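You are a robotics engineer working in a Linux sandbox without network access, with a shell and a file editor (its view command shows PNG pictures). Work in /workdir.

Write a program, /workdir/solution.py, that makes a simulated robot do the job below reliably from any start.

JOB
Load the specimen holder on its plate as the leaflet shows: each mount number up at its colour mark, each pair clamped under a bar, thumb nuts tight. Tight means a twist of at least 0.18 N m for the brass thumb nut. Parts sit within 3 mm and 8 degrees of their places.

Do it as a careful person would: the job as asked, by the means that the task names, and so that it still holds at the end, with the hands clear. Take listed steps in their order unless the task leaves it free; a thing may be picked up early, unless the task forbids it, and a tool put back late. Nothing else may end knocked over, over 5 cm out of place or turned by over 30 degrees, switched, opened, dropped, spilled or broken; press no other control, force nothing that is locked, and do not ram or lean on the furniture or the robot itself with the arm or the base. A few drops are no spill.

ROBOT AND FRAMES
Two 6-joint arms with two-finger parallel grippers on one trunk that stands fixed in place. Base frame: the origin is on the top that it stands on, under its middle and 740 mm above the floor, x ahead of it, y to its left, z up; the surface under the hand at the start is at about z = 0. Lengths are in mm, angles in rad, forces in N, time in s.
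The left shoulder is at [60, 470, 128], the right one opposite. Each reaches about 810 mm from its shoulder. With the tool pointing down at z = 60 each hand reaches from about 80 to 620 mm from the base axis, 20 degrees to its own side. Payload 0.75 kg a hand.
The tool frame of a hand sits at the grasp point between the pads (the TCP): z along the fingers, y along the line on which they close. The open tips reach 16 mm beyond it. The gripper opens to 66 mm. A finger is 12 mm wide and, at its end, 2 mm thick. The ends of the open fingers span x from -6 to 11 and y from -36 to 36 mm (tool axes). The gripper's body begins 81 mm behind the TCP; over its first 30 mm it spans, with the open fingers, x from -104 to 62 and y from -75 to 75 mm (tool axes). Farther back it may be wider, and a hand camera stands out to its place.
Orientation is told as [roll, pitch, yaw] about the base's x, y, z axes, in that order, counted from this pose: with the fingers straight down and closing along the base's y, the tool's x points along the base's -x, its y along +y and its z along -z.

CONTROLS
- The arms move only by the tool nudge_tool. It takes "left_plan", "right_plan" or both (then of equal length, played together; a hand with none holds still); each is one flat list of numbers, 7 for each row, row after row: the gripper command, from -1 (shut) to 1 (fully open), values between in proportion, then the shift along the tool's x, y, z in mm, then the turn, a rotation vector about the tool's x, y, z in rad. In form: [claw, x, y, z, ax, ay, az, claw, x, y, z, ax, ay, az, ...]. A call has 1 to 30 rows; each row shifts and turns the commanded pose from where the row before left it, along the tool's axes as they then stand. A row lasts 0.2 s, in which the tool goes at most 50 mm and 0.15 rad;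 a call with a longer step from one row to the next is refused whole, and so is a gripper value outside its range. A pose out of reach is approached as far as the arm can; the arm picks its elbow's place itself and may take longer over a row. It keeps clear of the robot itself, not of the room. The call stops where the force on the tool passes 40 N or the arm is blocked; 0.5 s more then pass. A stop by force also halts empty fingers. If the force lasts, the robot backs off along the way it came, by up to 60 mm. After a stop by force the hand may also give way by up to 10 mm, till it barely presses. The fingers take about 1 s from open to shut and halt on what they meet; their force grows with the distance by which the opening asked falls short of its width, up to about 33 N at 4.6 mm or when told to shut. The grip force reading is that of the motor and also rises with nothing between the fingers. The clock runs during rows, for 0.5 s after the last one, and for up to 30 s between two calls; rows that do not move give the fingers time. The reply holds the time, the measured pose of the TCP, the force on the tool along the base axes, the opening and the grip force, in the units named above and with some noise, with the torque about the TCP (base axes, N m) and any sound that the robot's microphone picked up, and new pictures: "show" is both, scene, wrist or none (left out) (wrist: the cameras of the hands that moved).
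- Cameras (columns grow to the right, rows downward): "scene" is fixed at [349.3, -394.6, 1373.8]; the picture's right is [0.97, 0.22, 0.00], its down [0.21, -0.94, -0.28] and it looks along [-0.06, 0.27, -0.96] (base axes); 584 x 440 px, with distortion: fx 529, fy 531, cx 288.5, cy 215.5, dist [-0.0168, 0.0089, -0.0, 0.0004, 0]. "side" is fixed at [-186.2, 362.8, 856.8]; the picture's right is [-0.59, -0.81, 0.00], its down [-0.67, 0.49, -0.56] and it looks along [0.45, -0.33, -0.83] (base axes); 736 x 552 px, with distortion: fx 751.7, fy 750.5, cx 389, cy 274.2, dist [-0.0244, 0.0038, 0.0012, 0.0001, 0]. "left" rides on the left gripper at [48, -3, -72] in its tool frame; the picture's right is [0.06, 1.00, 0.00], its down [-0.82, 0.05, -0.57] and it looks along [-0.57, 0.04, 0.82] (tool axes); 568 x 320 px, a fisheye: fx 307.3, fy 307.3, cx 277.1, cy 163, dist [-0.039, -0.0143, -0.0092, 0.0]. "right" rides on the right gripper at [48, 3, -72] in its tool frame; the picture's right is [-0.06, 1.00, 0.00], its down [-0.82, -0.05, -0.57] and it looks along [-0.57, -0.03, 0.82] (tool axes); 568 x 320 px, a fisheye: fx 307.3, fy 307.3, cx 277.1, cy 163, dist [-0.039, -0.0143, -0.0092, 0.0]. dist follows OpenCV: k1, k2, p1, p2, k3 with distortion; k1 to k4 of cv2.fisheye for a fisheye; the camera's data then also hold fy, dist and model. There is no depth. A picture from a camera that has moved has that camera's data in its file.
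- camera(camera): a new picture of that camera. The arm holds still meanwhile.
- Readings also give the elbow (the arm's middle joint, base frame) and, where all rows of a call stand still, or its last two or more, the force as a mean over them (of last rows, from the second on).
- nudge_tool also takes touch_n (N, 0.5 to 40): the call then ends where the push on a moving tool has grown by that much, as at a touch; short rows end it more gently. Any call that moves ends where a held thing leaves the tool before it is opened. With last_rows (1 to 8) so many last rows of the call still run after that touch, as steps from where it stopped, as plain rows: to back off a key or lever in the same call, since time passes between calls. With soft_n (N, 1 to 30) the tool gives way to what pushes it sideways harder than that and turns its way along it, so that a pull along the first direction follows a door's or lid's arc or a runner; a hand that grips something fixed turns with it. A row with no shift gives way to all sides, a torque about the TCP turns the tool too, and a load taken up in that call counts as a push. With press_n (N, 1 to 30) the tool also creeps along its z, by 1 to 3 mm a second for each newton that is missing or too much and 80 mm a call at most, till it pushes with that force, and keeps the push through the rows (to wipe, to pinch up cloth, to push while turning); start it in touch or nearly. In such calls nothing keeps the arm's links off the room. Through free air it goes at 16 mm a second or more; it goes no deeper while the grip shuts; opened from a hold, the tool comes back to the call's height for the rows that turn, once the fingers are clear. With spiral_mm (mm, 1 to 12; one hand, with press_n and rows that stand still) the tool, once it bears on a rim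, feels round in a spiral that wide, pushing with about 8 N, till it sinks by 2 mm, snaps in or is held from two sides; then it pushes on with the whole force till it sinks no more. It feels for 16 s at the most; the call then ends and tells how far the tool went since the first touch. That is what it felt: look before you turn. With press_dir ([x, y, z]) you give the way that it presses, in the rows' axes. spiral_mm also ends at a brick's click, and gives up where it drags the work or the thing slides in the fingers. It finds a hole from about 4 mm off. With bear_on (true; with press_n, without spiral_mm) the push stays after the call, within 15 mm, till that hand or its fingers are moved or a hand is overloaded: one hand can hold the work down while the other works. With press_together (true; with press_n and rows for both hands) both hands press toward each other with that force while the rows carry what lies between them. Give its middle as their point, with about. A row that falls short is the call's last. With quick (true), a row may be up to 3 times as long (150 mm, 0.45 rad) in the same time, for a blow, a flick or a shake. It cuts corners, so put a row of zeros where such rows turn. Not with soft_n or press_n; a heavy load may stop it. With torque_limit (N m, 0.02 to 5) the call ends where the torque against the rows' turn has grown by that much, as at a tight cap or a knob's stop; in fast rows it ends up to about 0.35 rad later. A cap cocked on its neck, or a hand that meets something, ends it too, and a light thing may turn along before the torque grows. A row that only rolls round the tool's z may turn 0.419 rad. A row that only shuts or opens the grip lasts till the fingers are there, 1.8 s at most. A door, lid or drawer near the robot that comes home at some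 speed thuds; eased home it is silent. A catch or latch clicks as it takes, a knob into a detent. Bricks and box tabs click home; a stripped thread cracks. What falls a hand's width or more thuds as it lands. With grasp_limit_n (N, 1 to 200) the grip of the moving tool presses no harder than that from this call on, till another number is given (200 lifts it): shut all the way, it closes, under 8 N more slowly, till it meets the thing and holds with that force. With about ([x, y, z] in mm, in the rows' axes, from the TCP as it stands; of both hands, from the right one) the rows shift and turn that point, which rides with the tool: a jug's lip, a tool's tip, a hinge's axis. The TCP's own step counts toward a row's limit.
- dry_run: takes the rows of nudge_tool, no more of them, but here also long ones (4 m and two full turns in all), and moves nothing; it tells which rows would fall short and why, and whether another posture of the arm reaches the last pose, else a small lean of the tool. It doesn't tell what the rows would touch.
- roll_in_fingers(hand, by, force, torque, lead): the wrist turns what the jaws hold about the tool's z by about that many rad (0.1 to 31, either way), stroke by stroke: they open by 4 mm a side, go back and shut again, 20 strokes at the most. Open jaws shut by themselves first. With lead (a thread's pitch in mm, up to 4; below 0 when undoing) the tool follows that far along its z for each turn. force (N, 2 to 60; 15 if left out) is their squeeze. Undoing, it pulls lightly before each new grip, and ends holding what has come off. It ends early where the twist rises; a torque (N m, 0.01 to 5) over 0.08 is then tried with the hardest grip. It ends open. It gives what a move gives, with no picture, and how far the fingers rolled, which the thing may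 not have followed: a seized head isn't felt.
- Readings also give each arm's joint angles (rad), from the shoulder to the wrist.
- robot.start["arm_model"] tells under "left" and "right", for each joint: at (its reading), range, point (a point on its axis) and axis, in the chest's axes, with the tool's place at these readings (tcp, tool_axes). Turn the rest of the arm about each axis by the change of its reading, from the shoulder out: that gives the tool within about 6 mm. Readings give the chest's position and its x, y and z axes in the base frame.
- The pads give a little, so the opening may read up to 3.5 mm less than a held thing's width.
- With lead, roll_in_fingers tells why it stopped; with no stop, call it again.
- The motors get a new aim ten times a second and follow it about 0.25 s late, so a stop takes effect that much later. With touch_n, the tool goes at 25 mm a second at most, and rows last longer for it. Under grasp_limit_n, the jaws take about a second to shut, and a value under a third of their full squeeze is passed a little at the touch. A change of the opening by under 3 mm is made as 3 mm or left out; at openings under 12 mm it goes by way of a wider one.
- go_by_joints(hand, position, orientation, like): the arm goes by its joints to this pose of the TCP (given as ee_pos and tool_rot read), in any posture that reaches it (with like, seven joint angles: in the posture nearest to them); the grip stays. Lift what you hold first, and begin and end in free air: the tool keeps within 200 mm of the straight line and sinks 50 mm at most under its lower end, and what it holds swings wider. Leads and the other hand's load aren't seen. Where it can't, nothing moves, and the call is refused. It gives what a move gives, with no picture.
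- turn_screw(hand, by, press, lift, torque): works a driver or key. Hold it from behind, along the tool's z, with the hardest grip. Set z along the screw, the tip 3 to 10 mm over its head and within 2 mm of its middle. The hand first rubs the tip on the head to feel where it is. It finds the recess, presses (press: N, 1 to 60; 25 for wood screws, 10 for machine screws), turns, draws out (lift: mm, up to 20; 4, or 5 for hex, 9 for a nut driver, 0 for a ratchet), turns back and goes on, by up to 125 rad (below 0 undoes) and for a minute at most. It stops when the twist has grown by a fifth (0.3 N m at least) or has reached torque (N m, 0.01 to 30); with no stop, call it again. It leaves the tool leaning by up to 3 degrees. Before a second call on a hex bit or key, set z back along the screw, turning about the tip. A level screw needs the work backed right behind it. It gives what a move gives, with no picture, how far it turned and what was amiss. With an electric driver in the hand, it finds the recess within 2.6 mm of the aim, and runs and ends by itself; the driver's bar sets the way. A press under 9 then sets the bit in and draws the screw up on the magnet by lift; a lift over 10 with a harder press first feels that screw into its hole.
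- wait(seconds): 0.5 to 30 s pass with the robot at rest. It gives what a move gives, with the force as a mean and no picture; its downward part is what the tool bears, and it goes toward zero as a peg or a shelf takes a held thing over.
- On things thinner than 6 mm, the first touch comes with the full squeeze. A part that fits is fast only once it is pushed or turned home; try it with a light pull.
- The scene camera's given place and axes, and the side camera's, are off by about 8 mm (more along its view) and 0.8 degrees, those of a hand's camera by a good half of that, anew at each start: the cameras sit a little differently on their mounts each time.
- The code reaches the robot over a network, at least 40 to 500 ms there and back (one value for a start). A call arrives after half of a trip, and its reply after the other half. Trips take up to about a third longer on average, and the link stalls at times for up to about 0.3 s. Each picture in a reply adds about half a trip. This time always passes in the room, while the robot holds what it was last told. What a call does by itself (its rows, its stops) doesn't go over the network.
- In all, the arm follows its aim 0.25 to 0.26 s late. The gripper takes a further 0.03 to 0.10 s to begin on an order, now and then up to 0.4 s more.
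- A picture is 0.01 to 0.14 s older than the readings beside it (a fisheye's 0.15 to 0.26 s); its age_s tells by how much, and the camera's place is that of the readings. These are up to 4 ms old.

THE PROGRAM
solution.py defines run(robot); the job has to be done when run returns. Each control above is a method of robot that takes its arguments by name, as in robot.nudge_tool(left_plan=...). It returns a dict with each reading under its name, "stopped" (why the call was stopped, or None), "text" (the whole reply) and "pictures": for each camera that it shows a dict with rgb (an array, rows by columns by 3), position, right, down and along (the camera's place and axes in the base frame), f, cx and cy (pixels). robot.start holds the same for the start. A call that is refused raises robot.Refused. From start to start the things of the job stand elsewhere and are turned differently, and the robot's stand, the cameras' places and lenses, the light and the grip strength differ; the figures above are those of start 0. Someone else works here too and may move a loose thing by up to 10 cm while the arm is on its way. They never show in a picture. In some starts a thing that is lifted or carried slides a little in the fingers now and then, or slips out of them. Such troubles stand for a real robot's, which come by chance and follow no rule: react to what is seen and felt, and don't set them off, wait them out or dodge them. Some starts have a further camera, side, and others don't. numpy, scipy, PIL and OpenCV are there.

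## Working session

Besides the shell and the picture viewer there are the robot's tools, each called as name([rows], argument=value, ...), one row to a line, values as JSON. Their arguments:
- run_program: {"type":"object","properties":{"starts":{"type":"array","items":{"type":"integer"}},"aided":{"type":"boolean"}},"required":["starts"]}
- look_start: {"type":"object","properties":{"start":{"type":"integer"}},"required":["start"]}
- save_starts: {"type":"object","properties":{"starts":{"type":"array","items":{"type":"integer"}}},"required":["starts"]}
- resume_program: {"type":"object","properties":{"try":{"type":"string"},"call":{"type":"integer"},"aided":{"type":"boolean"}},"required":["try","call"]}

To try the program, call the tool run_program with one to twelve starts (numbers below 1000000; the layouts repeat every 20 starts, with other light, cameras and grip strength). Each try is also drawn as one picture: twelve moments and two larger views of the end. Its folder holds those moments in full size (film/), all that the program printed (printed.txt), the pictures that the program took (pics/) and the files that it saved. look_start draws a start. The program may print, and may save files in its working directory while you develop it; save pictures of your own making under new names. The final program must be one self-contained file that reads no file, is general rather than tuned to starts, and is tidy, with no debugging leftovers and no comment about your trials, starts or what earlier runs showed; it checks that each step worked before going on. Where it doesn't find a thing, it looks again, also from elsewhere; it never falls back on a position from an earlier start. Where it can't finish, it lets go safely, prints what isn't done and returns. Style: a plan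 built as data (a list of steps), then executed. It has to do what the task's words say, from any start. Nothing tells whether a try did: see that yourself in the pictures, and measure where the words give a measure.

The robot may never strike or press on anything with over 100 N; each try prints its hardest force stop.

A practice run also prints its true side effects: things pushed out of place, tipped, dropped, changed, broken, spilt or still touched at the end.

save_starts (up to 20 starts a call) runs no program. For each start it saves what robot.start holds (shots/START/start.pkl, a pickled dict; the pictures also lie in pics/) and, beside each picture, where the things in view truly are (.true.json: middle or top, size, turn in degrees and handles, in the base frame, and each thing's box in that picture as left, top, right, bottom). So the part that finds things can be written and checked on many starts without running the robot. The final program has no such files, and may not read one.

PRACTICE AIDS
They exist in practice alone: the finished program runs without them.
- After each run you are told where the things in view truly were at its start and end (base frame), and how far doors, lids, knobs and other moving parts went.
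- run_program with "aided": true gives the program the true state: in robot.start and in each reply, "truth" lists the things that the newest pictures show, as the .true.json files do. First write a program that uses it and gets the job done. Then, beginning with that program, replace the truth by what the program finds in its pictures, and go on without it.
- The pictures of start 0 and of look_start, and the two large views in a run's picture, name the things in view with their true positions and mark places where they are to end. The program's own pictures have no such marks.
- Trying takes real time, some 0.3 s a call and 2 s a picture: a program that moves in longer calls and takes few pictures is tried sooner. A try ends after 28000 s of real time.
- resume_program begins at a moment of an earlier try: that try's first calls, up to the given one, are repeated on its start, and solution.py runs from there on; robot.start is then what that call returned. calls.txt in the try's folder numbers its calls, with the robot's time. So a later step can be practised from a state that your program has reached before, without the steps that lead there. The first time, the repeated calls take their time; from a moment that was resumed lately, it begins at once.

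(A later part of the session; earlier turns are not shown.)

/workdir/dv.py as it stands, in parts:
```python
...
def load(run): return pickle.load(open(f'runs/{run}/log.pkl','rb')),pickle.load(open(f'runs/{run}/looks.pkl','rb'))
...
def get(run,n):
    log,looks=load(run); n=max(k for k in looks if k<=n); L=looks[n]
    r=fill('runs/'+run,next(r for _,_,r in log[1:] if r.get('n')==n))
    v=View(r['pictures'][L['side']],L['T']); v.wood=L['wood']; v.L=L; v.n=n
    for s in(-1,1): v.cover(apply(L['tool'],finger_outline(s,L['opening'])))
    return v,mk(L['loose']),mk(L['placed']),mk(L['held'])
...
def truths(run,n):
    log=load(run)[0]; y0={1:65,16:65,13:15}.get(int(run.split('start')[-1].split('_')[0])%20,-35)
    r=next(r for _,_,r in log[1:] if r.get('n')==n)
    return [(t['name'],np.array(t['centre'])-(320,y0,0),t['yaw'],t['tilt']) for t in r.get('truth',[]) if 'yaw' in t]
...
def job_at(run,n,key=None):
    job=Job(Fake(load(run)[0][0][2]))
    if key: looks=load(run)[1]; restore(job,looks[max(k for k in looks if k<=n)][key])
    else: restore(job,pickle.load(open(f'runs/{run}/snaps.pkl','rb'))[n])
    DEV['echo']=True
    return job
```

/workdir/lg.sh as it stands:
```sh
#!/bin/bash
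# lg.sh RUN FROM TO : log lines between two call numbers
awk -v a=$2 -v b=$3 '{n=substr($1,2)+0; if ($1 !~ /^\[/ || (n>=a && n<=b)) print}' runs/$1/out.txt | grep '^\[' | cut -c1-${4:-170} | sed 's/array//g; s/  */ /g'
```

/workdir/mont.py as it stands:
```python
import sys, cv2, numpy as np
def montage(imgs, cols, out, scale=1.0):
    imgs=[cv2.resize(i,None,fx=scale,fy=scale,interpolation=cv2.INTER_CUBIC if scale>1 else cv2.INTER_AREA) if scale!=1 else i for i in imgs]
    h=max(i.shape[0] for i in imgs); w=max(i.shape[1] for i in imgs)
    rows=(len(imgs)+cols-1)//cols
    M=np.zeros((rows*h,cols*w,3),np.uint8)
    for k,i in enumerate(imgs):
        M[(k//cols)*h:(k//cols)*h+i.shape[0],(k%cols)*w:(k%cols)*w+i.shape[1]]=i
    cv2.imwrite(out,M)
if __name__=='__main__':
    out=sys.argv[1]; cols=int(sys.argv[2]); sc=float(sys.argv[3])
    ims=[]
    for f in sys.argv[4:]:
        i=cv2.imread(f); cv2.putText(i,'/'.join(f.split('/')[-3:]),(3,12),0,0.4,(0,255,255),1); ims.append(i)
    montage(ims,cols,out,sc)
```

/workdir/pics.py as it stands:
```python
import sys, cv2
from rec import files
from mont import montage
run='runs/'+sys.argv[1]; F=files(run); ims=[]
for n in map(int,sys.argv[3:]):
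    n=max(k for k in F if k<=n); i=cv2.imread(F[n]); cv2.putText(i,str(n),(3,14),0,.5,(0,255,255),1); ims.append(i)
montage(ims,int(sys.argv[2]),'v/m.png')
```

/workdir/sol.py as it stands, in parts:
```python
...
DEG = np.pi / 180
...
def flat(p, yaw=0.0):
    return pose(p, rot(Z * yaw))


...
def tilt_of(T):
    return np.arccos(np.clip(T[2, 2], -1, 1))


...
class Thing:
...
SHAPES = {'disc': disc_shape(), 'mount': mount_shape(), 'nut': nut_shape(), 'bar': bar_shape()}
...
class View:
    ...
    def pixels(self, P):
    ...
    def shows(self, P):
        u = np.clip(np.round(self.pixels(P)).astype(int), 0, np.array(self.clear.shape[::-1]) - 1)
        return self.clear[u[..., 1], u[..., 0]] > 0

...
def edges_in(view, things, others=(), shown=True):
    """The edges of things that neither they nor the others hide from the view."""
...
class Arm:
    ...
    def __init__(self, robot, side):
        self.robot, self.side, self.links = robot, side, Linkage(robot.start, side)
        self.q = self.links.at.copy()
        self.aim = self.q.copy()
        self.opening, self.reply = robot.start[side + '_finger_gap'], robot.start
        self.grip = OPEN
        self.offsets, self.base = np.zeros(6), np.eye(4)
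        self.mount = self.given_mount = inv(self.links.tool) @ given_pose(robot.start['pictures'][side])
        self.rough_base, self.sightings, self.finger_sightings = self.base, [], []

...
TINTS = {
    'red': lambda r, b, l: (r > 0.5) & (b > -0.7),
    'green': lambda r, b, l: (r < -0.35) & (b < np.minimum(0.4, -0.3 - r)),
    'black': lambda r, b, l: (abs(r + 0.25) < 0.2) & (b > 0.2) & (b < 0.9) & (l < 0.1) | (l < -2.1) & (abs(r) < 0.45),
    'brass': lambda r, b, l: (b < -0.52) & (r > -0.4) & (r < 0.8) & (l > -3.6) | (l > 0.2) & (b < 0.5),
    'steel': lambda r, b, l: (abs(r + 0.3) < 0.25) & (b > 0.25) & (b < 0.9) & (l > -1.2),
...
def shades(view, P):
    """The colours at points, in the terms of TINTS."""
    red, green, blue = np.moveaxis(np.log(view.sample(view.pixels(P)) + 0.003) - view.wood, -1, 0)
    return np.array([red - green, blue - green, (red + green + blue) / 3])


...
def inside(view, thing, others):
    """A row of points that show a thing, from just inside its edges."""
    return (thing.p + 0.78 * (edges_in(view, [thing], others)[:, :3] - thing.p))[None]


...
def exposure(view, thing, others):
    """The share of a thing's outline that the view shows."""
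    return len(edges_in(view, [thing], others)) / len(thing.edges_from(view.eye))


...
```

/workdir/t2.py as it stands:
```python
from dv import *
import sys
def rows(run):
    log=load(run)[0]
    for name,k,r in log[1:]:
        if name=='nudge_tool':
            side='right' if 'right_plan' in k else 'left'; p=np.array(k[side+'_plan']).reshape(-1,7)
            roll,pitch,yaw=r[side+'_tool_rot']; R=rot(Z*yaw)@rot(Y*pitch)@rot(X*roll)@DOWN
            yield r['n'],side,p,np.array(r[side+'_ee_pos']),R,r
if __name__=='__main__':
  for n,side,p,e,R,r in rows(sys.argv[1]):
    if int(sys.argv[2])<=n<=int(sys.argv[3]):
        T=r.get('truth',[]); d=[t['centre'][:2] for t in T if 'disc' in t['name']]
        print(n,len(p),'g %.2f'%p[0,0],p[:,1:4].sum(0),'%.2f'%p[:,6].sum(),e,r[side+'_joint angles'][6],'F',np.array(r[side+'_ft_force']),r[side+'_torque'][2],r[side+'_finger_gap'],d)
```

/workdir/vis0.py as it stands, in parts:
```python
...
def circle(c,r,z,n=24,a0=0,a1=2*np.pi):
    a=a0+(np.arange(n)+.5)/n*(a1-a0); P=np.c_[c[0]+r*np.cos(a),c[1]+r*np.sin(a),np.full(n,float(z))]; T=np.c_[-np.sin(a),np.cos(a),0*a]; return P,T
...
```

```bash
cd /workdir && ./lg.sh 022_start13 592 604; echo; ./lg.sh 022_start15 192 203; echo; ./lg.sh 022_start16 70 76; echo; ./lg.sh 022_start3 190 215; echo; ./lg.sh 022_start3 640 650; echo; ./lg.sh 022_start19 552 561
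```

```text
[592 832] look right 27 1.0 [ 0.02 -0.15 0.02] [ 0.07 -0.02 0.14]
[592 832] pick nut brass [ 25.24 -380.57 19.51] 0.82 change [-0.59 0.65 0.04] [-0. 0. 4.08] ('true', ([ 25., -381., 20.]), -22.0, 0)
[594 835] at [-0.18 0.04 -0.31]
[595 836] gripped 24.6 33.3
[596 842] crossed 331 [ 1.76 -1.81 -6.33]
[597 842] loose [ 0.68 -0.21 -1.15] [-0.22 2.8 0.02] ('true-hold', ([ 1.2 , -0.21, 0.25]), 1)
[597 842] held [0.88, 0.86] [ 0.08 -0.25 -0.21] [-0.1 1.22 0. ] at [ 0.32 -0.24 12.9 ]
[597 842] look right 23 0.92 [-2.48 -0. 4. ] [0.2 0.08 0.08]
[599 845] set down [-0.16 -0.02 -0.39]
[602 849] look right 32 0.82 [-2.61 -1.16 4.67] [-0.11 0.19 -0.08]
[602 849] choose left [-110.9 -80.43 19.57] 0 None
[603 853] crossed 287 [-1.61 -2.18 1.57]
[603 853] TROUBLE the left arm does not reach None

[193 386] at [-0.26 -0.25 -0.05]
[194 388] gripped 15.4 33.0
[196 400] crossed 477 [ 0.7 2.05 -11.22]
[197 400] loose [-0.03 0.28 -1.07] [0.14 1.13 0.29] ('true-hold', ([0.06, 0.21, 0.21]), 1)
[197 400] held [0.86, 0.82] [-0.38 0.26 -0.4 ] [ 0.17 -0.07 0.23] at [-0.58 0.25 11.95]
[197 400] look left 0 0.0 [0. 0. 0.] [0. 0. 0.]
[199 404] set down [-0.69 -0.15 -0.43]
[202 408] look left 14 1.0 [-0.61 0. 0.16] [0.21 0.08 0.82]
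[202 408] forget nut brass [-118.96 -33.56 27.05] 0.3
[202 408] choose right [-109.83 -120.23 17.11] 0 None
[202 408] TROUBLE the left arm does not reach None

[70 178] lower 4 [ 0.53 -0.37 4.2 ] [-0.23 -0.52 0.25] [0.9, -1.9, 1.6]
[71 180] lower -4 [ 0.73 -0.74 -1.24] [-0.47 -0.66 0.24] [-0.7, 1.3, 9.5]
[74 184] look left 98 0.79 [ 3.25 -0.61 2.01] [-0.06 1.24 0.16]
[74 184] host 306 0.93 [0.13 0.4 1.27] [ 0.02 0.08 -0.17]
[74 184] sits mount 43 0.89 [-0.09 0.38 -0.04] [1.73 1.07 0.1 ] ('true', ([-39., 22., 38.]), 35.0, 0)
[74 184] STEP red mount 2 into its pocket
[74 184] MARK
[74 184] choose right [ 133.03 -292.72 16.95] 33 None
[75 189] crossed 290 [-0.11 1.08 -1.79]
[75 189] TROUBLE the right arm does not reach None

[190 386] lower 19 [-0.43 -0.22 16.34] [-0.12 0.01 0.28] [2.1, -3.1, -0.7]
[191 387] lower 12 [ 0.83 -0.41 13.48] [-0. -0.27 -0.24] [0.1, -0.6, 1.6]
[192 389] lower -4 [ 0.07 -0.11 -0.85] [-0.12 -0.14 -0.22] [0.1, -1.1, 11.5]
[195 393] look left 63 0.9 [3.22 1.77 1.06] [-0.12 0.98 0. ]
[195 393] found nut brass [-121.92 -7.26 25.03] 61 0.56
[195 393] host 198 0.97 [ 0.71 -0.13 1.12] [0.01 0.07 0.15]
[195 393] sits bar 78 0.86 [ 0.11 -0.27 -0.42] [ 1.42 0.8 -0.18] ('true', ([-39., 0., 54.]), -90.0, 0)
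[195 393] STEP bar over the green pair
[195 393] MARK
[195 393] choose left [ -0.21 335.16 25.04] 0 [-111. 80. 17.]
[196 398] crossed 349 [-3.06 -1.53 0.67]
[197 398] look left 28 1.0 [0.03 0. 0.13] [ 0.1 -0.01 0.01]
[197 398] pick bar black [ 0.01 334.86 24.96] 0.85 change [ 0.23 -0.3 -0.08] [ 0. -0. -0.51] ('true', ([ 0., 335., 25.]), -90.0, 0)
[199 403] at [-0.88 0.6 1.07]
[200 404] gripped 15.3 31.8
[201 409] crossed 279 [-0.35 2.31 -6.41]
[202 409] loose [ 0.06 0.49 -1.5 ] [ 0.23 2.28 -0.03] ('true-hold', ([ 0.16, 0.47, -0.19]), 1)
[202 409] held [0.72, 0.73] [ 0.06 0.49 -1.5 ] [ 0.23 2.28 -0.03] at [0.81 0.49 9.75]
[202 409] look left 51 0.96 [-0.61 0.08 -0.36] [ 0.14 -0.17 -0.21]
[202 409] forget nut brass [-121.92 -7.26 25.03] 0.26
[202 409] TROUBLE there is no room to put it down ('bar', ([-111.03, 83. , 38.34]), ('true', ([-111., 83., 37.]), -90.0, 1))
[208 419] STEP bar over the green pair
[208 419] MARK
[208 419] choose left [ 55.23 335.08 25.01] 0 [-111. 80. 17.]
[209 423] crossed 320 [-1.17 -1.32 5.75]
[210 423] loose [-0.47 -2.07 -1.1 ] [-0.67 -0.46 -1.76] ('true-hold', ([-7.79, 1.01, 41.16]), 0)
[210 423] held [0.27, 0.33] [-0.47 -2.07 -1.1 ] [-0.67 -0.46 -1.76] at [ 0.34 -1.57 8.65]
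[210 423] look left 27 1.0 [ 0.15 0.15 -0.03] [ 0.04 -0.04 -0.03]
[210 423] pick bar black [ 55.23 335.08 25.01] 0.83 change [0. 0. 0.] [0. 0. 0.] ('true', ([ 55., 335., 25.]), -90.0, 0)
[212 428] at [-0.36 -0.49 -0.14]
[213 430] gripped 15.3 32.4
[214 435] crossed 305 [ 1.37 1.34 -1.95]
[215 435] loose [-0.4 0.52 -0.8 ] [0.23 1.66 0.48] ('true-hold', ([-0.67, 0.8 , 0.97]), 1)
[215 435] held [0.76, 0.72] [-0.49 0.58 -0.15] [0.38 0.34 0.59] at [-0.41 0.58 12.4 ]
[215 435] look left 56 0.97 [-0.33 -0.01 -0.55] [ 0.15 -0.19 -0.18]

[640 1090] crossed 79 [ 0.18 -1.27 -0.2 ]
[641 1090] look left 87 1.0 [-0.5 -0.31 -2.05] [ 0.01 0.08 -0.05]
[641 1090] forget nut brass [-131.17 71.46 25.01] 0.43
[641 1090] pick nut brass [-131.17 71.46 25.01] 0.66 change [0. 0. 0.] [0. 0. 0.] ('true', ([-38., 1., 66.]), 111.0, 0)
[642 1094] crossed 79 [0.26 0.85 0.9 ]
[643 1094] look left 158 0.93 [-0.08 -0.34 -1.64] [ 0.13 -0.13 0.07]
[643 1094] found nut brass [-131.1 59.92 25.11] 65 0.58
[643 1094] choose left [-131.1 59.92 25.11] 65 [-111. 60. 19.5]
[644 1098] crossed 81 [-0.39 0.41 -1.22]
[645 1098] look left 85 0.96 [-0.44 -0.89 -1.59] [-0.03 0.14 -0.07]
[645 1098] forget nut brass [-131.1 59.92 25.11] 0.49
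[645 1098] pick nut brass [-131.1 59.92 25.11] 0.58 change [0. 0. 0.] [0. 0. 0.] ('true', ([-38., 1., 66.]), 111.0, 0)
[646 1102] crossed 80 [ 0.13 -0.83 0.52]
[647 1102] look left 170 0.97 [ 0.16 -2.39 -1.04] [ 0.25 -0.06 0.11]
[647 1102] found nut brass [-131.3 70.54 25.1 ] 65 0.63
[647 1102] choose left [-131.3 70.54 25.1 ] 65 [-111. 80. 19.5]
[648 1107] crossed 81 [-0.33 0.64 0.38]
[649 1107] look left 86 1.0 [-0.52 0.03 -1.43] [ 0.02 0.08 -0.04]
[649 1107] forget nut brass [-131.3 70.54 25.1 ] 0.35
[649 1107] found nut brass [-128.75 70.96 25.02] 87 0.59
[649 1107] pick nut brass [-131.3 70.54 25.1 ] 0.63 change [0. 0. 0.] [0. 0. 0.] ('true', ([-38., 1., 66.]), 111.0, 0)
[649 1107] choose left [-128.75 70.96 25.02] 87 [-111. 80. 19.5]
[649 1107] TROUBLE the left arm does not reach None

[557 827] stroke [0.13 0.23 0.19 0.14 0.18] 0.028 [3.6, 5.6, -0.2] 24.6 25.8
[557 827] 0.0 ('true', ([ 19., -35., 66.]), -66.0, 0)
[560 830] look right 75 0.93 [ 1.76 0.02 -0.79] [ 0.2 0.38 -0. ]
[560 830] host 157 0.96 [-0.46 -0.04 0.88] [-0.1 0.16 -0.49]
[560 830] sits nut 68 0.88 [ 0.69 -0.02 1.51] [-0.61 -0.4 -0.18] ('true', ([ 19., -35., 66.]), -66.0, 0)
[560 830] STEP nut onto the stud over the black pair
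[560 830] MARK
[560 830] TROUBLE no hand can move it None
```

```bash
cd /workdir && ./lg.sh 022_start14 588 612 220; python t2.py 022_start14 592 610 | sed 's/  */ /g' | cut -c1-150; python pics.py 022_start14 2 593 602 604 613
```

```text
[589 946] look right 99 0.97 [ 1.02 0.16 -0.58] [0.21 0.17 0.03]
[589 946] host 190 0.94 [-0.66 -0.58 0.68] [-0.01 0.09 -0.68]
[589 946] sits nut 68 0.91 [1.05 0.29 1.78] [ 0.42 1.97 -0.18] ('true', ([ 18., -35., 66.]), 175.0, 0)
[589 946] STEP nut onto the stud over the black pair
[589 946] MARK
[591 957] crossed 365 [-1.94 1.03 -2.98]
[592 957] look right 33 1.0 [0.2 0.71 0.02] [ 0.1 -0.04 0.04]
[592 957] found nut brass [ 131.14 -391.12 10.18] 27 0.76
[592 957] choose right [ 131.14 -391.12 10.18] 27 None
[593 962] crossed 78 [ 1.18 0.14 -1.69]
[594 962] look right 26 0.9 [-0.26 0.69 -0.09] [ 0.09 0.03 -0.06]
[594 962] pick nut brass [ 131.47 -390.86 9.74] 0.82 change [ 0.33 0.26 -0.44] [2.81 0.33 2.09] ('true', ([ 131., -391., 10.]), 93.0, 26)
[596 965] at [-0.28 -0.04 -0.71]
[597 966] gripped 24.7 31.8
[598 970] TROUBLE the right arm was stopped (stopped in row 9 (right hand): the held thing left the tool; the commanded pose is now the measured one) ('nut', ([ 130.69, -391.04, 91.7 ]), ('true', ([ 130., -36
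[600 972] STEP nut onto the stud over the black pair
[600 972] MARK
[601 976] crossed 59 [ 0.14 -1.46 -2.35]
[602 976] look right 33 1.0 [0.17 0.58 0.02] [ 0.06 -0.05 0.02]
[602 976] found nut brass [ 130.25 -366.02 13.03] 92 0.66
[602 976] choose right [ 130.25 -366.02 13.03] 92 [ 70. -360. 19.5]
[603 982] crossed 89 [ 1.09 -0.08 -2.43]
[604 982] look right 10 1.0 [-0.33 0.59 0.03] [ 0.05 0.04 -0.14]
[604 982] pick nut brass [ 130.63 -365.99 12.96] 0.65 change [ 0.38 0.03 -0.06] [ 0.86 -1.21 -2.52] ('true', ([ 130., -366., 13.]), -55.0, 90)
[606 986] at [0.56 0.48 0.71]
[607 987] gripped 24.7 31.8
[608 990] TROUBLE the right arm was stopped (stopped in row 8 (right hand): the held thing left the tool; the commanded pose is now the measured one) ('nut', ([ 130.32, -365.46, 66.08]), ('true', ([ 271., -27
[610 993] STEP nut onto the stud over the black pair
[610 993] MARK
[611 997] crossed 57 [ 1. -0.54 -0.75]
[612 997] look right 33 1.0 [0.27 0.36 0.02] [ 0.07 -0.06 -0.01]
593 13 g 0.15 [-66.3 8.6 52.6] 0.19 [ 464.8 -424.4 56.1] 0.318 F [ 1.4 -0.5 1.6] -0.01 38.0 [[319.0, -36.0]]
595 7 g 0.15 [-7.9 1.7 23.6] -0.06 [ 459.2 -425.9 27.3] 0.244 F [2.5 0.4 0.1] 0.0 38.0 [[319.0, -36.0]]
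596 2 g 0.15 [ 0.4 -1.3 -2.2] 0.01 [ 458.8 -425.9 25. ] 0.251 F [ 4.7 -0.4 -0.8] 0.05 38.0 [[319.0, -36.0]]
597 2 g -1.00 [0. 0. 0.] 0.00 [ 459.2 -425.8 24.5] 0.251 F [6.8 0. 0.2] 0.0 24.7 [[319.0, -36.0]]
598 30 g -1.00 [ 48.5 136.1 -99.2] -1.10 [ 457.8 -426.3 106.5] 0.267 F [ 1. 0.2 -2.6] 0.02 0.0 [[319.0, -36.0]]
599 2 g -1.00 [0. 0. 0.] 0.00 [ 458.2 -426.6 107. ] 0.269 F [1.5 0.7 0.2] 0.0 0.0 [[319.0, -36.0]]
600 5 g -1.00 [ 0. 0. -40.] 0.00 [ 475.1 -427.1 143.7] 0.272 F [-5.4 -0.5 -1.6] 0.01 0.0 [[319.0, -36.0]]
601 10 g 1.00 [54.5 -6.4 26.2] -0.15 [ 417.2 -427.1 129.1] 0.171 F [ 4.1 0.9 -0.1] 0.0 66.0 [[319.0, -36.0]]
603 18 g 0.15 [-70.7 -0.5 66.4] -0.70 [ 465.7 -404.3 55.7] -0.51 F [0.8 1.3 1.4] 0.0 38.0 [[319.0, -36.0]]
605 7 g 0.15 [-5.8 2.7 18.1] 0.03 [ 459.1 -399.7 29.4] -0.476 F [ 3.7 0.3 -0.6] 0.02 38.0 [[319.0, -36.0]]
606 2 g 0.15 [-0.8 -0.4 7.2] -0.00 [ 457.2 -399.6 25.2] -0.48 F [ 0.2 -0.2 0.3] 0.0 38.0 [[319.0, -36.0]]
607 2 g -1.00 [0. 0. 0.] 0.00 [ 457.1 -399.1 25.2] -0.48 F [ 2.7 0.2 -0.1] 0.0 24.7 [[319.0, -36.0]]
608 30 g -1.00 [ 68.7 15.3 -53.6] 1.20 [ 456.4 -398.7 78.3] -0.45 F [-1.3 -0.4 -0.7] -0.01 0.0 [[319.0, -36.0]]
609 2 g -1.00 [0. 0. 0.] 0.00 [ 456.5 -398.7 78.4] -0.45 F [-2.1 0.1 -0.7] -0.03 0.0 [[319.0, -36.0]]
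610 5 g -1.00 [ 0. 0. -40.] 0.00 [ 471.7 -399.1 115.4] -0.45 F [-4.1 0.1 -1.5] -0.01 0.0 [[319.0, -36.0]]
```

View /workdir/v/m.png

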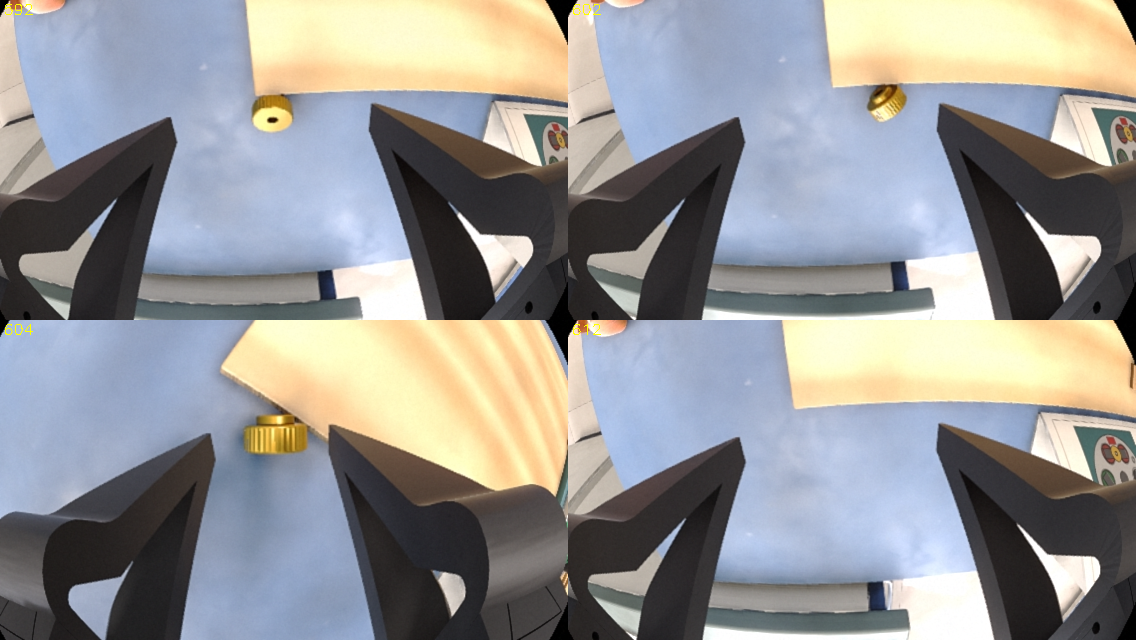

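```bash
cd /workdir && cat > exp/s1.py <<'E'
import numpy as np
def run(robot):
    f=open('out.txt','w')
    def show(tag,r):
        T=r.get('truth',[]); nut=[t for t in T if 'nut' in t['name'] and t['centre'][1]<-300]
        print(tag,r['right_ee_pos'],r['right_tool_rot'],'F',r['right_ft_force'],r['right_finger_gap'],r['right_grasp_force'],[(t['centre'],t['yaw'],t['tilt']) for t in nut],r['stopped'] or '',file=f,flush=True)
    for i in range(12):
        r=robot.nudge_tool(right_plan=[-1,4.5*(i>0),0,-9*(i>0),0,0,0],show='wrist'); show(i,r)
        if r['stopped']: break
E
cp exp/s1.py solution.py
```

```text
(no output)
```

resume_program(try="022_start14", call=597, aided=true)

```text
start 14: the program ran to its end; ended at 971 s after 6 calls; force stops 0; side effects: none; picture: runs/023_start14/film.png
truly, at the start (base frame, mm): six-place holder disc middle [320.0, 160.0, 41.0], turned -90.0 degrees; red bolt section mount middle [270.0, -175.0, 23.0], turned -90.0 degrees; red bolt section mount middle [455.0, -301.0, 11.0], turned 29.0 degrees; mount clamp bar middle [265.0, 300.0, 25.0], turned -90.0 degrees; green bolt section mount middle [390.0, -226.0, 23.0], turned 6.0 degrees; green bolt section mount middle [298.0, -295.0, 23.0], turned 176.0 degrees; mount clamp bar middle [320.0, 300.0, 25.0], turned -90.0 degrees; black bolt section mount middle [360.0, -175.0, 23.0], turned -90.0 degrees; black bolt section mount middle [288.0, -235.0, 23.0], turned 151.0 degrees; mount clamp bar middle [375.0, 300.0, 25.0], turned -90.0 degrees; brass thumb nut middle [293.0, -406.0, 20.0], turned 0.0 degrees; brass thumb nut middle [320.0, -365.0, 20.0], turned -90.0 degrees; brass thumb nut middle [451.0, -425.0, 10.0], turned 93.0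 degrees; orange cloth middle [279.0, -532.0, 22.0], its own corners [[346.0, -505.0, 17.0], [326.0, -617.0, 22.0], [333.0, -561.0, 52.0], [242.0, -446.0, 1.0]], 22% lying open; loading plate middle [320.0, -35.0, 26.0], turned -90.0 degrees; specimen holder work board middle [310.0, -35.0, 10.0], turned -90.0 degrees
truly, at the end (base frame, mm):
```

```bash
cd /workdir && cat runs/023_start14/out.txt; ls runs/023_start14/pics | tail -8; python - <<'E'
import glob,cv2
from mont import montage
F=sorted(glob.glob('runs/023_start14/pics/*right.png'))[-6:]
montage([cv2.imread(f)[60:260,130:430] for f in F],3,'v/m.png')
E
```

```text
0 [459.2, -426.0, 24.3] [-0.047, 0.48, -0.215] F [5.2, 0.2, 0.3] 24.7 32.1 [([451.0, -425.0, 10.0], 93.0, 26)] 
1 [457.2, -425.8, 30.1] [-0.047, 0.485, -0.215] F [0.8, 0.2, -2.5] 24.7 31.9 [([449.0, -426.0, 16.0], 93.0, 26)] 
2 [456.0, -425.9, 39.7] [-0.049, 0.494, -0.213] F [0.6, 0.2, -2.1] 24.7 32.3 [([448.0, -426.0, 26.0], 93.0, 26)] 
3 [456.2, -426.0, 50.1] [-0.049, 0.492, -0.213] F [0.2, 0.3, -2.8] 24.7 31.8 [([448.0, -426.0, 36.0], 93.0, 26)] 
4 [456.7, -426.0, 59.7] [-0.049, 0.492, -0.213] F [0.4, 0.0, -2.9] 25.2 0.8 [([449.0, -425.0, 45.0], 93.0, 26)] 
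5 [456.8, -425.4, 64.5] [-0.049, 0.492, -0.215] F [0.5, 0.1, -2.1] 0.0 24.9 [] stopped in row 1 (right hand): the held thing left the tool; the commanded pose is now the measured one
650_right.json
650_right.png
651_right.json
651_right.png
652_right.json
652_right.png
653_right.json
653_right.png
```

View /workdir/v/m.png

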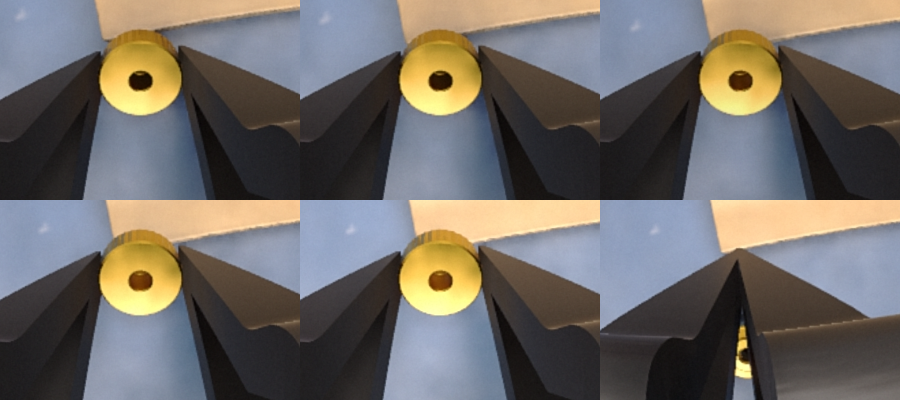

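```bash
cd /workdir && grep -E "(found|forget) nut|pick nut" runs/022_start19/out.txt | cut -c1-150 | sed 's/array//g; s/  */ /g' | head -20; python - <<'E'
from dv import *
job=job_at('022_start19',560)
for t in job.loose: print(t.kind,t.p,tilt_of(t.T)/DEG,t.score)
E
./lg.sh 022_start12 44 60 150 | head -30; python pics.py 022_start12 2 49 51 53 55
```

```text
[9 19] found nut brass [-132.23 -16.07 25.59] 101 0.59
[28 75] forget nut brass [-132.23 -16.07 25.59] 0.32
[32 89] found nut brass [ -6.43 -312.56 19.5 ] 0 0.89
[32 89] found nut brass [-113.54 -343.6 19.52] 0 0.87
[34 93] found nut brass [ 45.04 -379.88 19.51] 0 0.85
[235 434] forget nut brass [-113.49 -344. 19.54] 0.01
[235 434] pick nut brass [-113.49 -344. 19.54] 0.81 change [0. 0. 0.] [0. 0. 0.] ('true', ([ -62., -367., 20.]), 176.0, 0)
[237 438] pick nut brass [ -4.92 -312.67 19.5 ] 0.81 change [-0.66 0. 0.04] [0. 0. 3.84] ('true', ([ -6., -313., 20.]), -31.0, 0)
[243 455] found nut brass [-117.82 60.87 23.73] 50 0.54
[256 487] forget nut brass [-117.82 60.87 23.73] 0.26
[256 487] found nut brass [-116.63 60.7 26.96] 122 0.64
[256 487] found nut brass [-116.93 -60.74 26.9 ] 125 0.6
[397 631] found nut brass [-119.35 17.5 22.79] 50 0.54
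[397 631] found nut brass [-118.6 -36.92 24.01] 51 0.54
[400 643] pick nut brass [ 45.5 -380.03 19.49] 0.83 change [-1.02 0.01 0.01] [0. 0. 6.51] ('true', ([ 45., -380., 20.]), 139.0, 0)
[409 662] found nut brass [-114.45 -66.05 26.4 ] 136 0.55
[417 674] found nut brass [-115.35 22.21 26.58] 129 0.59
nut [-115.22   62.2    26.6 ] 129.95439722444524 0.6112868894023561
[44 128] gripped 23.3 28.9
[45 132] TROUBLE the left arm was stopped (stopped in row 14 (left hand): the held thing left the tool; the commanded pose is now the measured one) ('
[47 135] STEP disc onto the pins
[47 135] MARK
[48 140] crossed 38 [ 0.75 -1.98 9.68]
[49 140] look left 67 0.64 [ 1.35 -1.14 -1.03] [ 0.15 0.02 -0.05]
[50 147] crossed 377 [-1.68 2.56 1.31]
[51 152] crossed 368 [ 1. 1.11 -6.94]
[52 152] look right 127 0.8 [ 0.91 -0.42 0.58] [0.04 0.24 0.19]
[54 164] crossed 67 [-1.76 -0.13 1.71]
[55 164] look right 117 0.75 [ 3.03 -0.36 -0.1 ] [ 0.05 0.7 -0.07]
[56 172] crossed 48 [ 1. -0.26 -0.29]
[57 172] look right 123 0.86 [ 0.38 -0.79 -1.45] [ 0.08 -0.16 0.1 ]
[58 177] crossed 101 [-0.04 -1.13 2.06]
[59 177] look right 198 0.83 [-0.34 0.36 -0.3 ] [-0.05 -0.09 -0.08]
[60 183] crossed 274 [-0.38 -0.75 0.01]
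```

View /workdir/v/m.png

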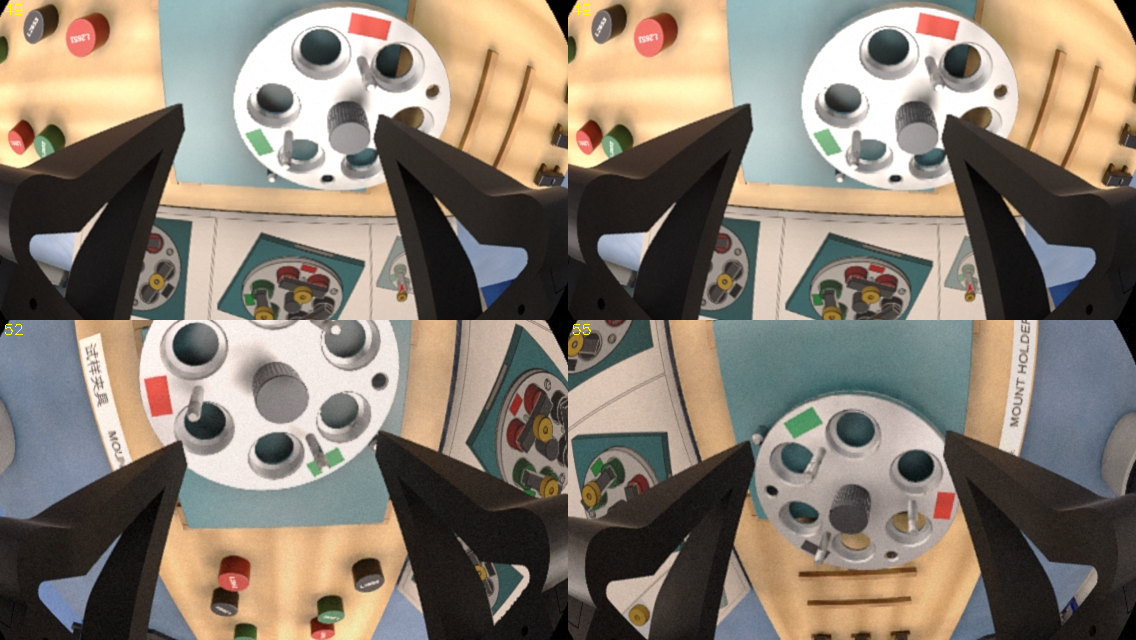

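```bash
cd /workdir && cat > ds.py <<'E'
"""Regression set of recorded looks with their true things."""
from dv import *
import sys, os
def sort_of(name):
    if 'disc' in name: return 'disc','steel'
    if 'clamp bar' in name: return 'bar','black'
    if 'nut' in name: return 'nut','brass'
    if 'section mount' in name: return 'mount',name.split()[0]
def sample(run,n):
    v,loose,placed,held=get(run,n); v.run=run
    v.loose,v.placed,v.held=loose,placed,held; v.true=[]
    for name,c,yaw,tilt in truths(run,v.n):
        s=sort_of(name)
        if s is None: continue
        c=c-Z*21*(s[0]=='disc')
        if any((t.kind==s[0]) and np.linalg.norm(t.p-c)<9 for t in placed+held): continue
        t=Thing(s[0],SHAPES[s[0]],flat(c,(yaw+90*(s[0]=='disc'))*DEG),s[1]); t.tilt=tilt; v.true.append(t)
    return v
def crop(v,p,txt,th=None,r=32):
    d=np.linalg.norm(p-v.eye); u=v.pixels(p); s=80/(r*307/d)
    im=cv2.warpAffine(v.rgb[...,::-1],np.array([[s,0,80-s*u[0]],[0,s,80-s*u[1]]]),(160,160),flags=cv2.INTER_CUBIC)
    for i,t in enumerate(txt.split('|')): cv2.putText(im,t,(2,11+143*i),0,.38,(255,0,255))
    if th is not None:
        for w in (v.pixels(edges_in(v,[th])[:,:3])-u)*s+80: cv2.circle(im,(int(w[0]),int(w[1])),1,(255,255,0),-1)
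    return im
def index(runs):
    out=[]
    for run in runs:
        looks=load(run)[1]
        out+=[(run,n) for n,L in looks.items() if L['wood'] is not None and len(L['after']['arms'][L['side']]['sightings'])>=3]
    return out
if __name__=='__main__':
    runs=[r for r in sorted(os.listdir('runs')) if r[:3] in sys.argv[1:]]
    I=index(runs); print(len(I)); pickle.dump(I,open('index.pkl','wb'))
E
python ds.py 019 022 && cat > t4.py <<'E'
from ds import *
I=pickle.load(open('index.pkl','rb')); rng=np.random.default_rng(0)
N=[];Lb=[]
for run,n in I[::3]:
    v=sample(run,n)
    for t in v.loose+v.placed:
        if t.kind=='nut' and t.score>0.75 and tilt_of(t.T)<0.1 and np.linalg.norm(t.p-v.eye)<260 and exposure(v,t,[])>0.9:
            s=shades(v,inside(v,t,[]))[:,0]; r,b,l=s
            N.append([((b<-0.52)&(r>-.4)&(r<.8)).mean(),((b<-0.3)&(r>-.4)&(r<.8)).mean(),TINTS['brass'](*s).mean(),*np.percentile(b,[25,50,75]),np.median(l),np.median(r)])
    for y in range(-60,61,30):
        P=np.array([(x,y+dy,12.) for x in (-132,-128,-124,-120) for dy in (-8,0,8)])
        if v.shows(P).all() and np.linalg.norm(P[0]-v.eye)<260:
            s=shades(v,P[None])[:,0]; r,b,l=s
            Lb.append([((b<-0.52)&(r>-.4)&(r<.8)).mean(),((b<-0.3)&(r>-.4)&(r<.8)).mean(),TINTS['brass'](*s).mean(),*np.percentile(b,[25,50,75]),np.median(l),np.median(r)])
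for A in (N,Lb): print(len(A)); print(np.percentile(A,[0,2,10,50,90,98,100],axis=0))
E
time python t4.py
```

```text
1322
71
[[ 0.    0.    0.   -2.43 -2.23 -1.93 -2.66 -0.47]
 [ 0.16  0.19  0.56 -2.3  -2.14 -1.91 -2.56 -0.41]
 [ 0.29  0.34  0.75 -2.17 -2.   -1.62 -2.13 -0.34]
 [ 0.89  0.92  0.89 -1.62 -1.24 -1.13 -0.54  0.09]
 [ 1.    1.    1.   -0.66 -0.3  -0.12  0.31  0.29]
 [ 1.    1.    1.   -0.    0.4   0.47  0.46  0.4 ]
 [ 1.    1.    1.    0.6   0.61  0.63  0.61  0.43]]
370
[[ 0.    0.    0.    0.27  0.28  0.29 -1.08 -0.58]
 [ 0.    0.    0.    0.35  0.37  0.4  -0.03 -0.51]
 [ 0.    0.    0.    0.42  0.43  0.45  0.21 -0.44]
 [ 0.    0.    0.08  0.51  0.53  0.55  0.51 -0.35]
 [ 0.    0.    0.75  0.6   0.63  0.66  0.81 -0.27]
 [ 0.    0.    0.92  0.65  0.7   0.72  1.03 -0.17]
 [ 0.    0.    1.    0.71  0.75  0.77  1.17 -0.1 ]]
real	0m9.272s
user	0m8.238s
sys	0m0.597s
```

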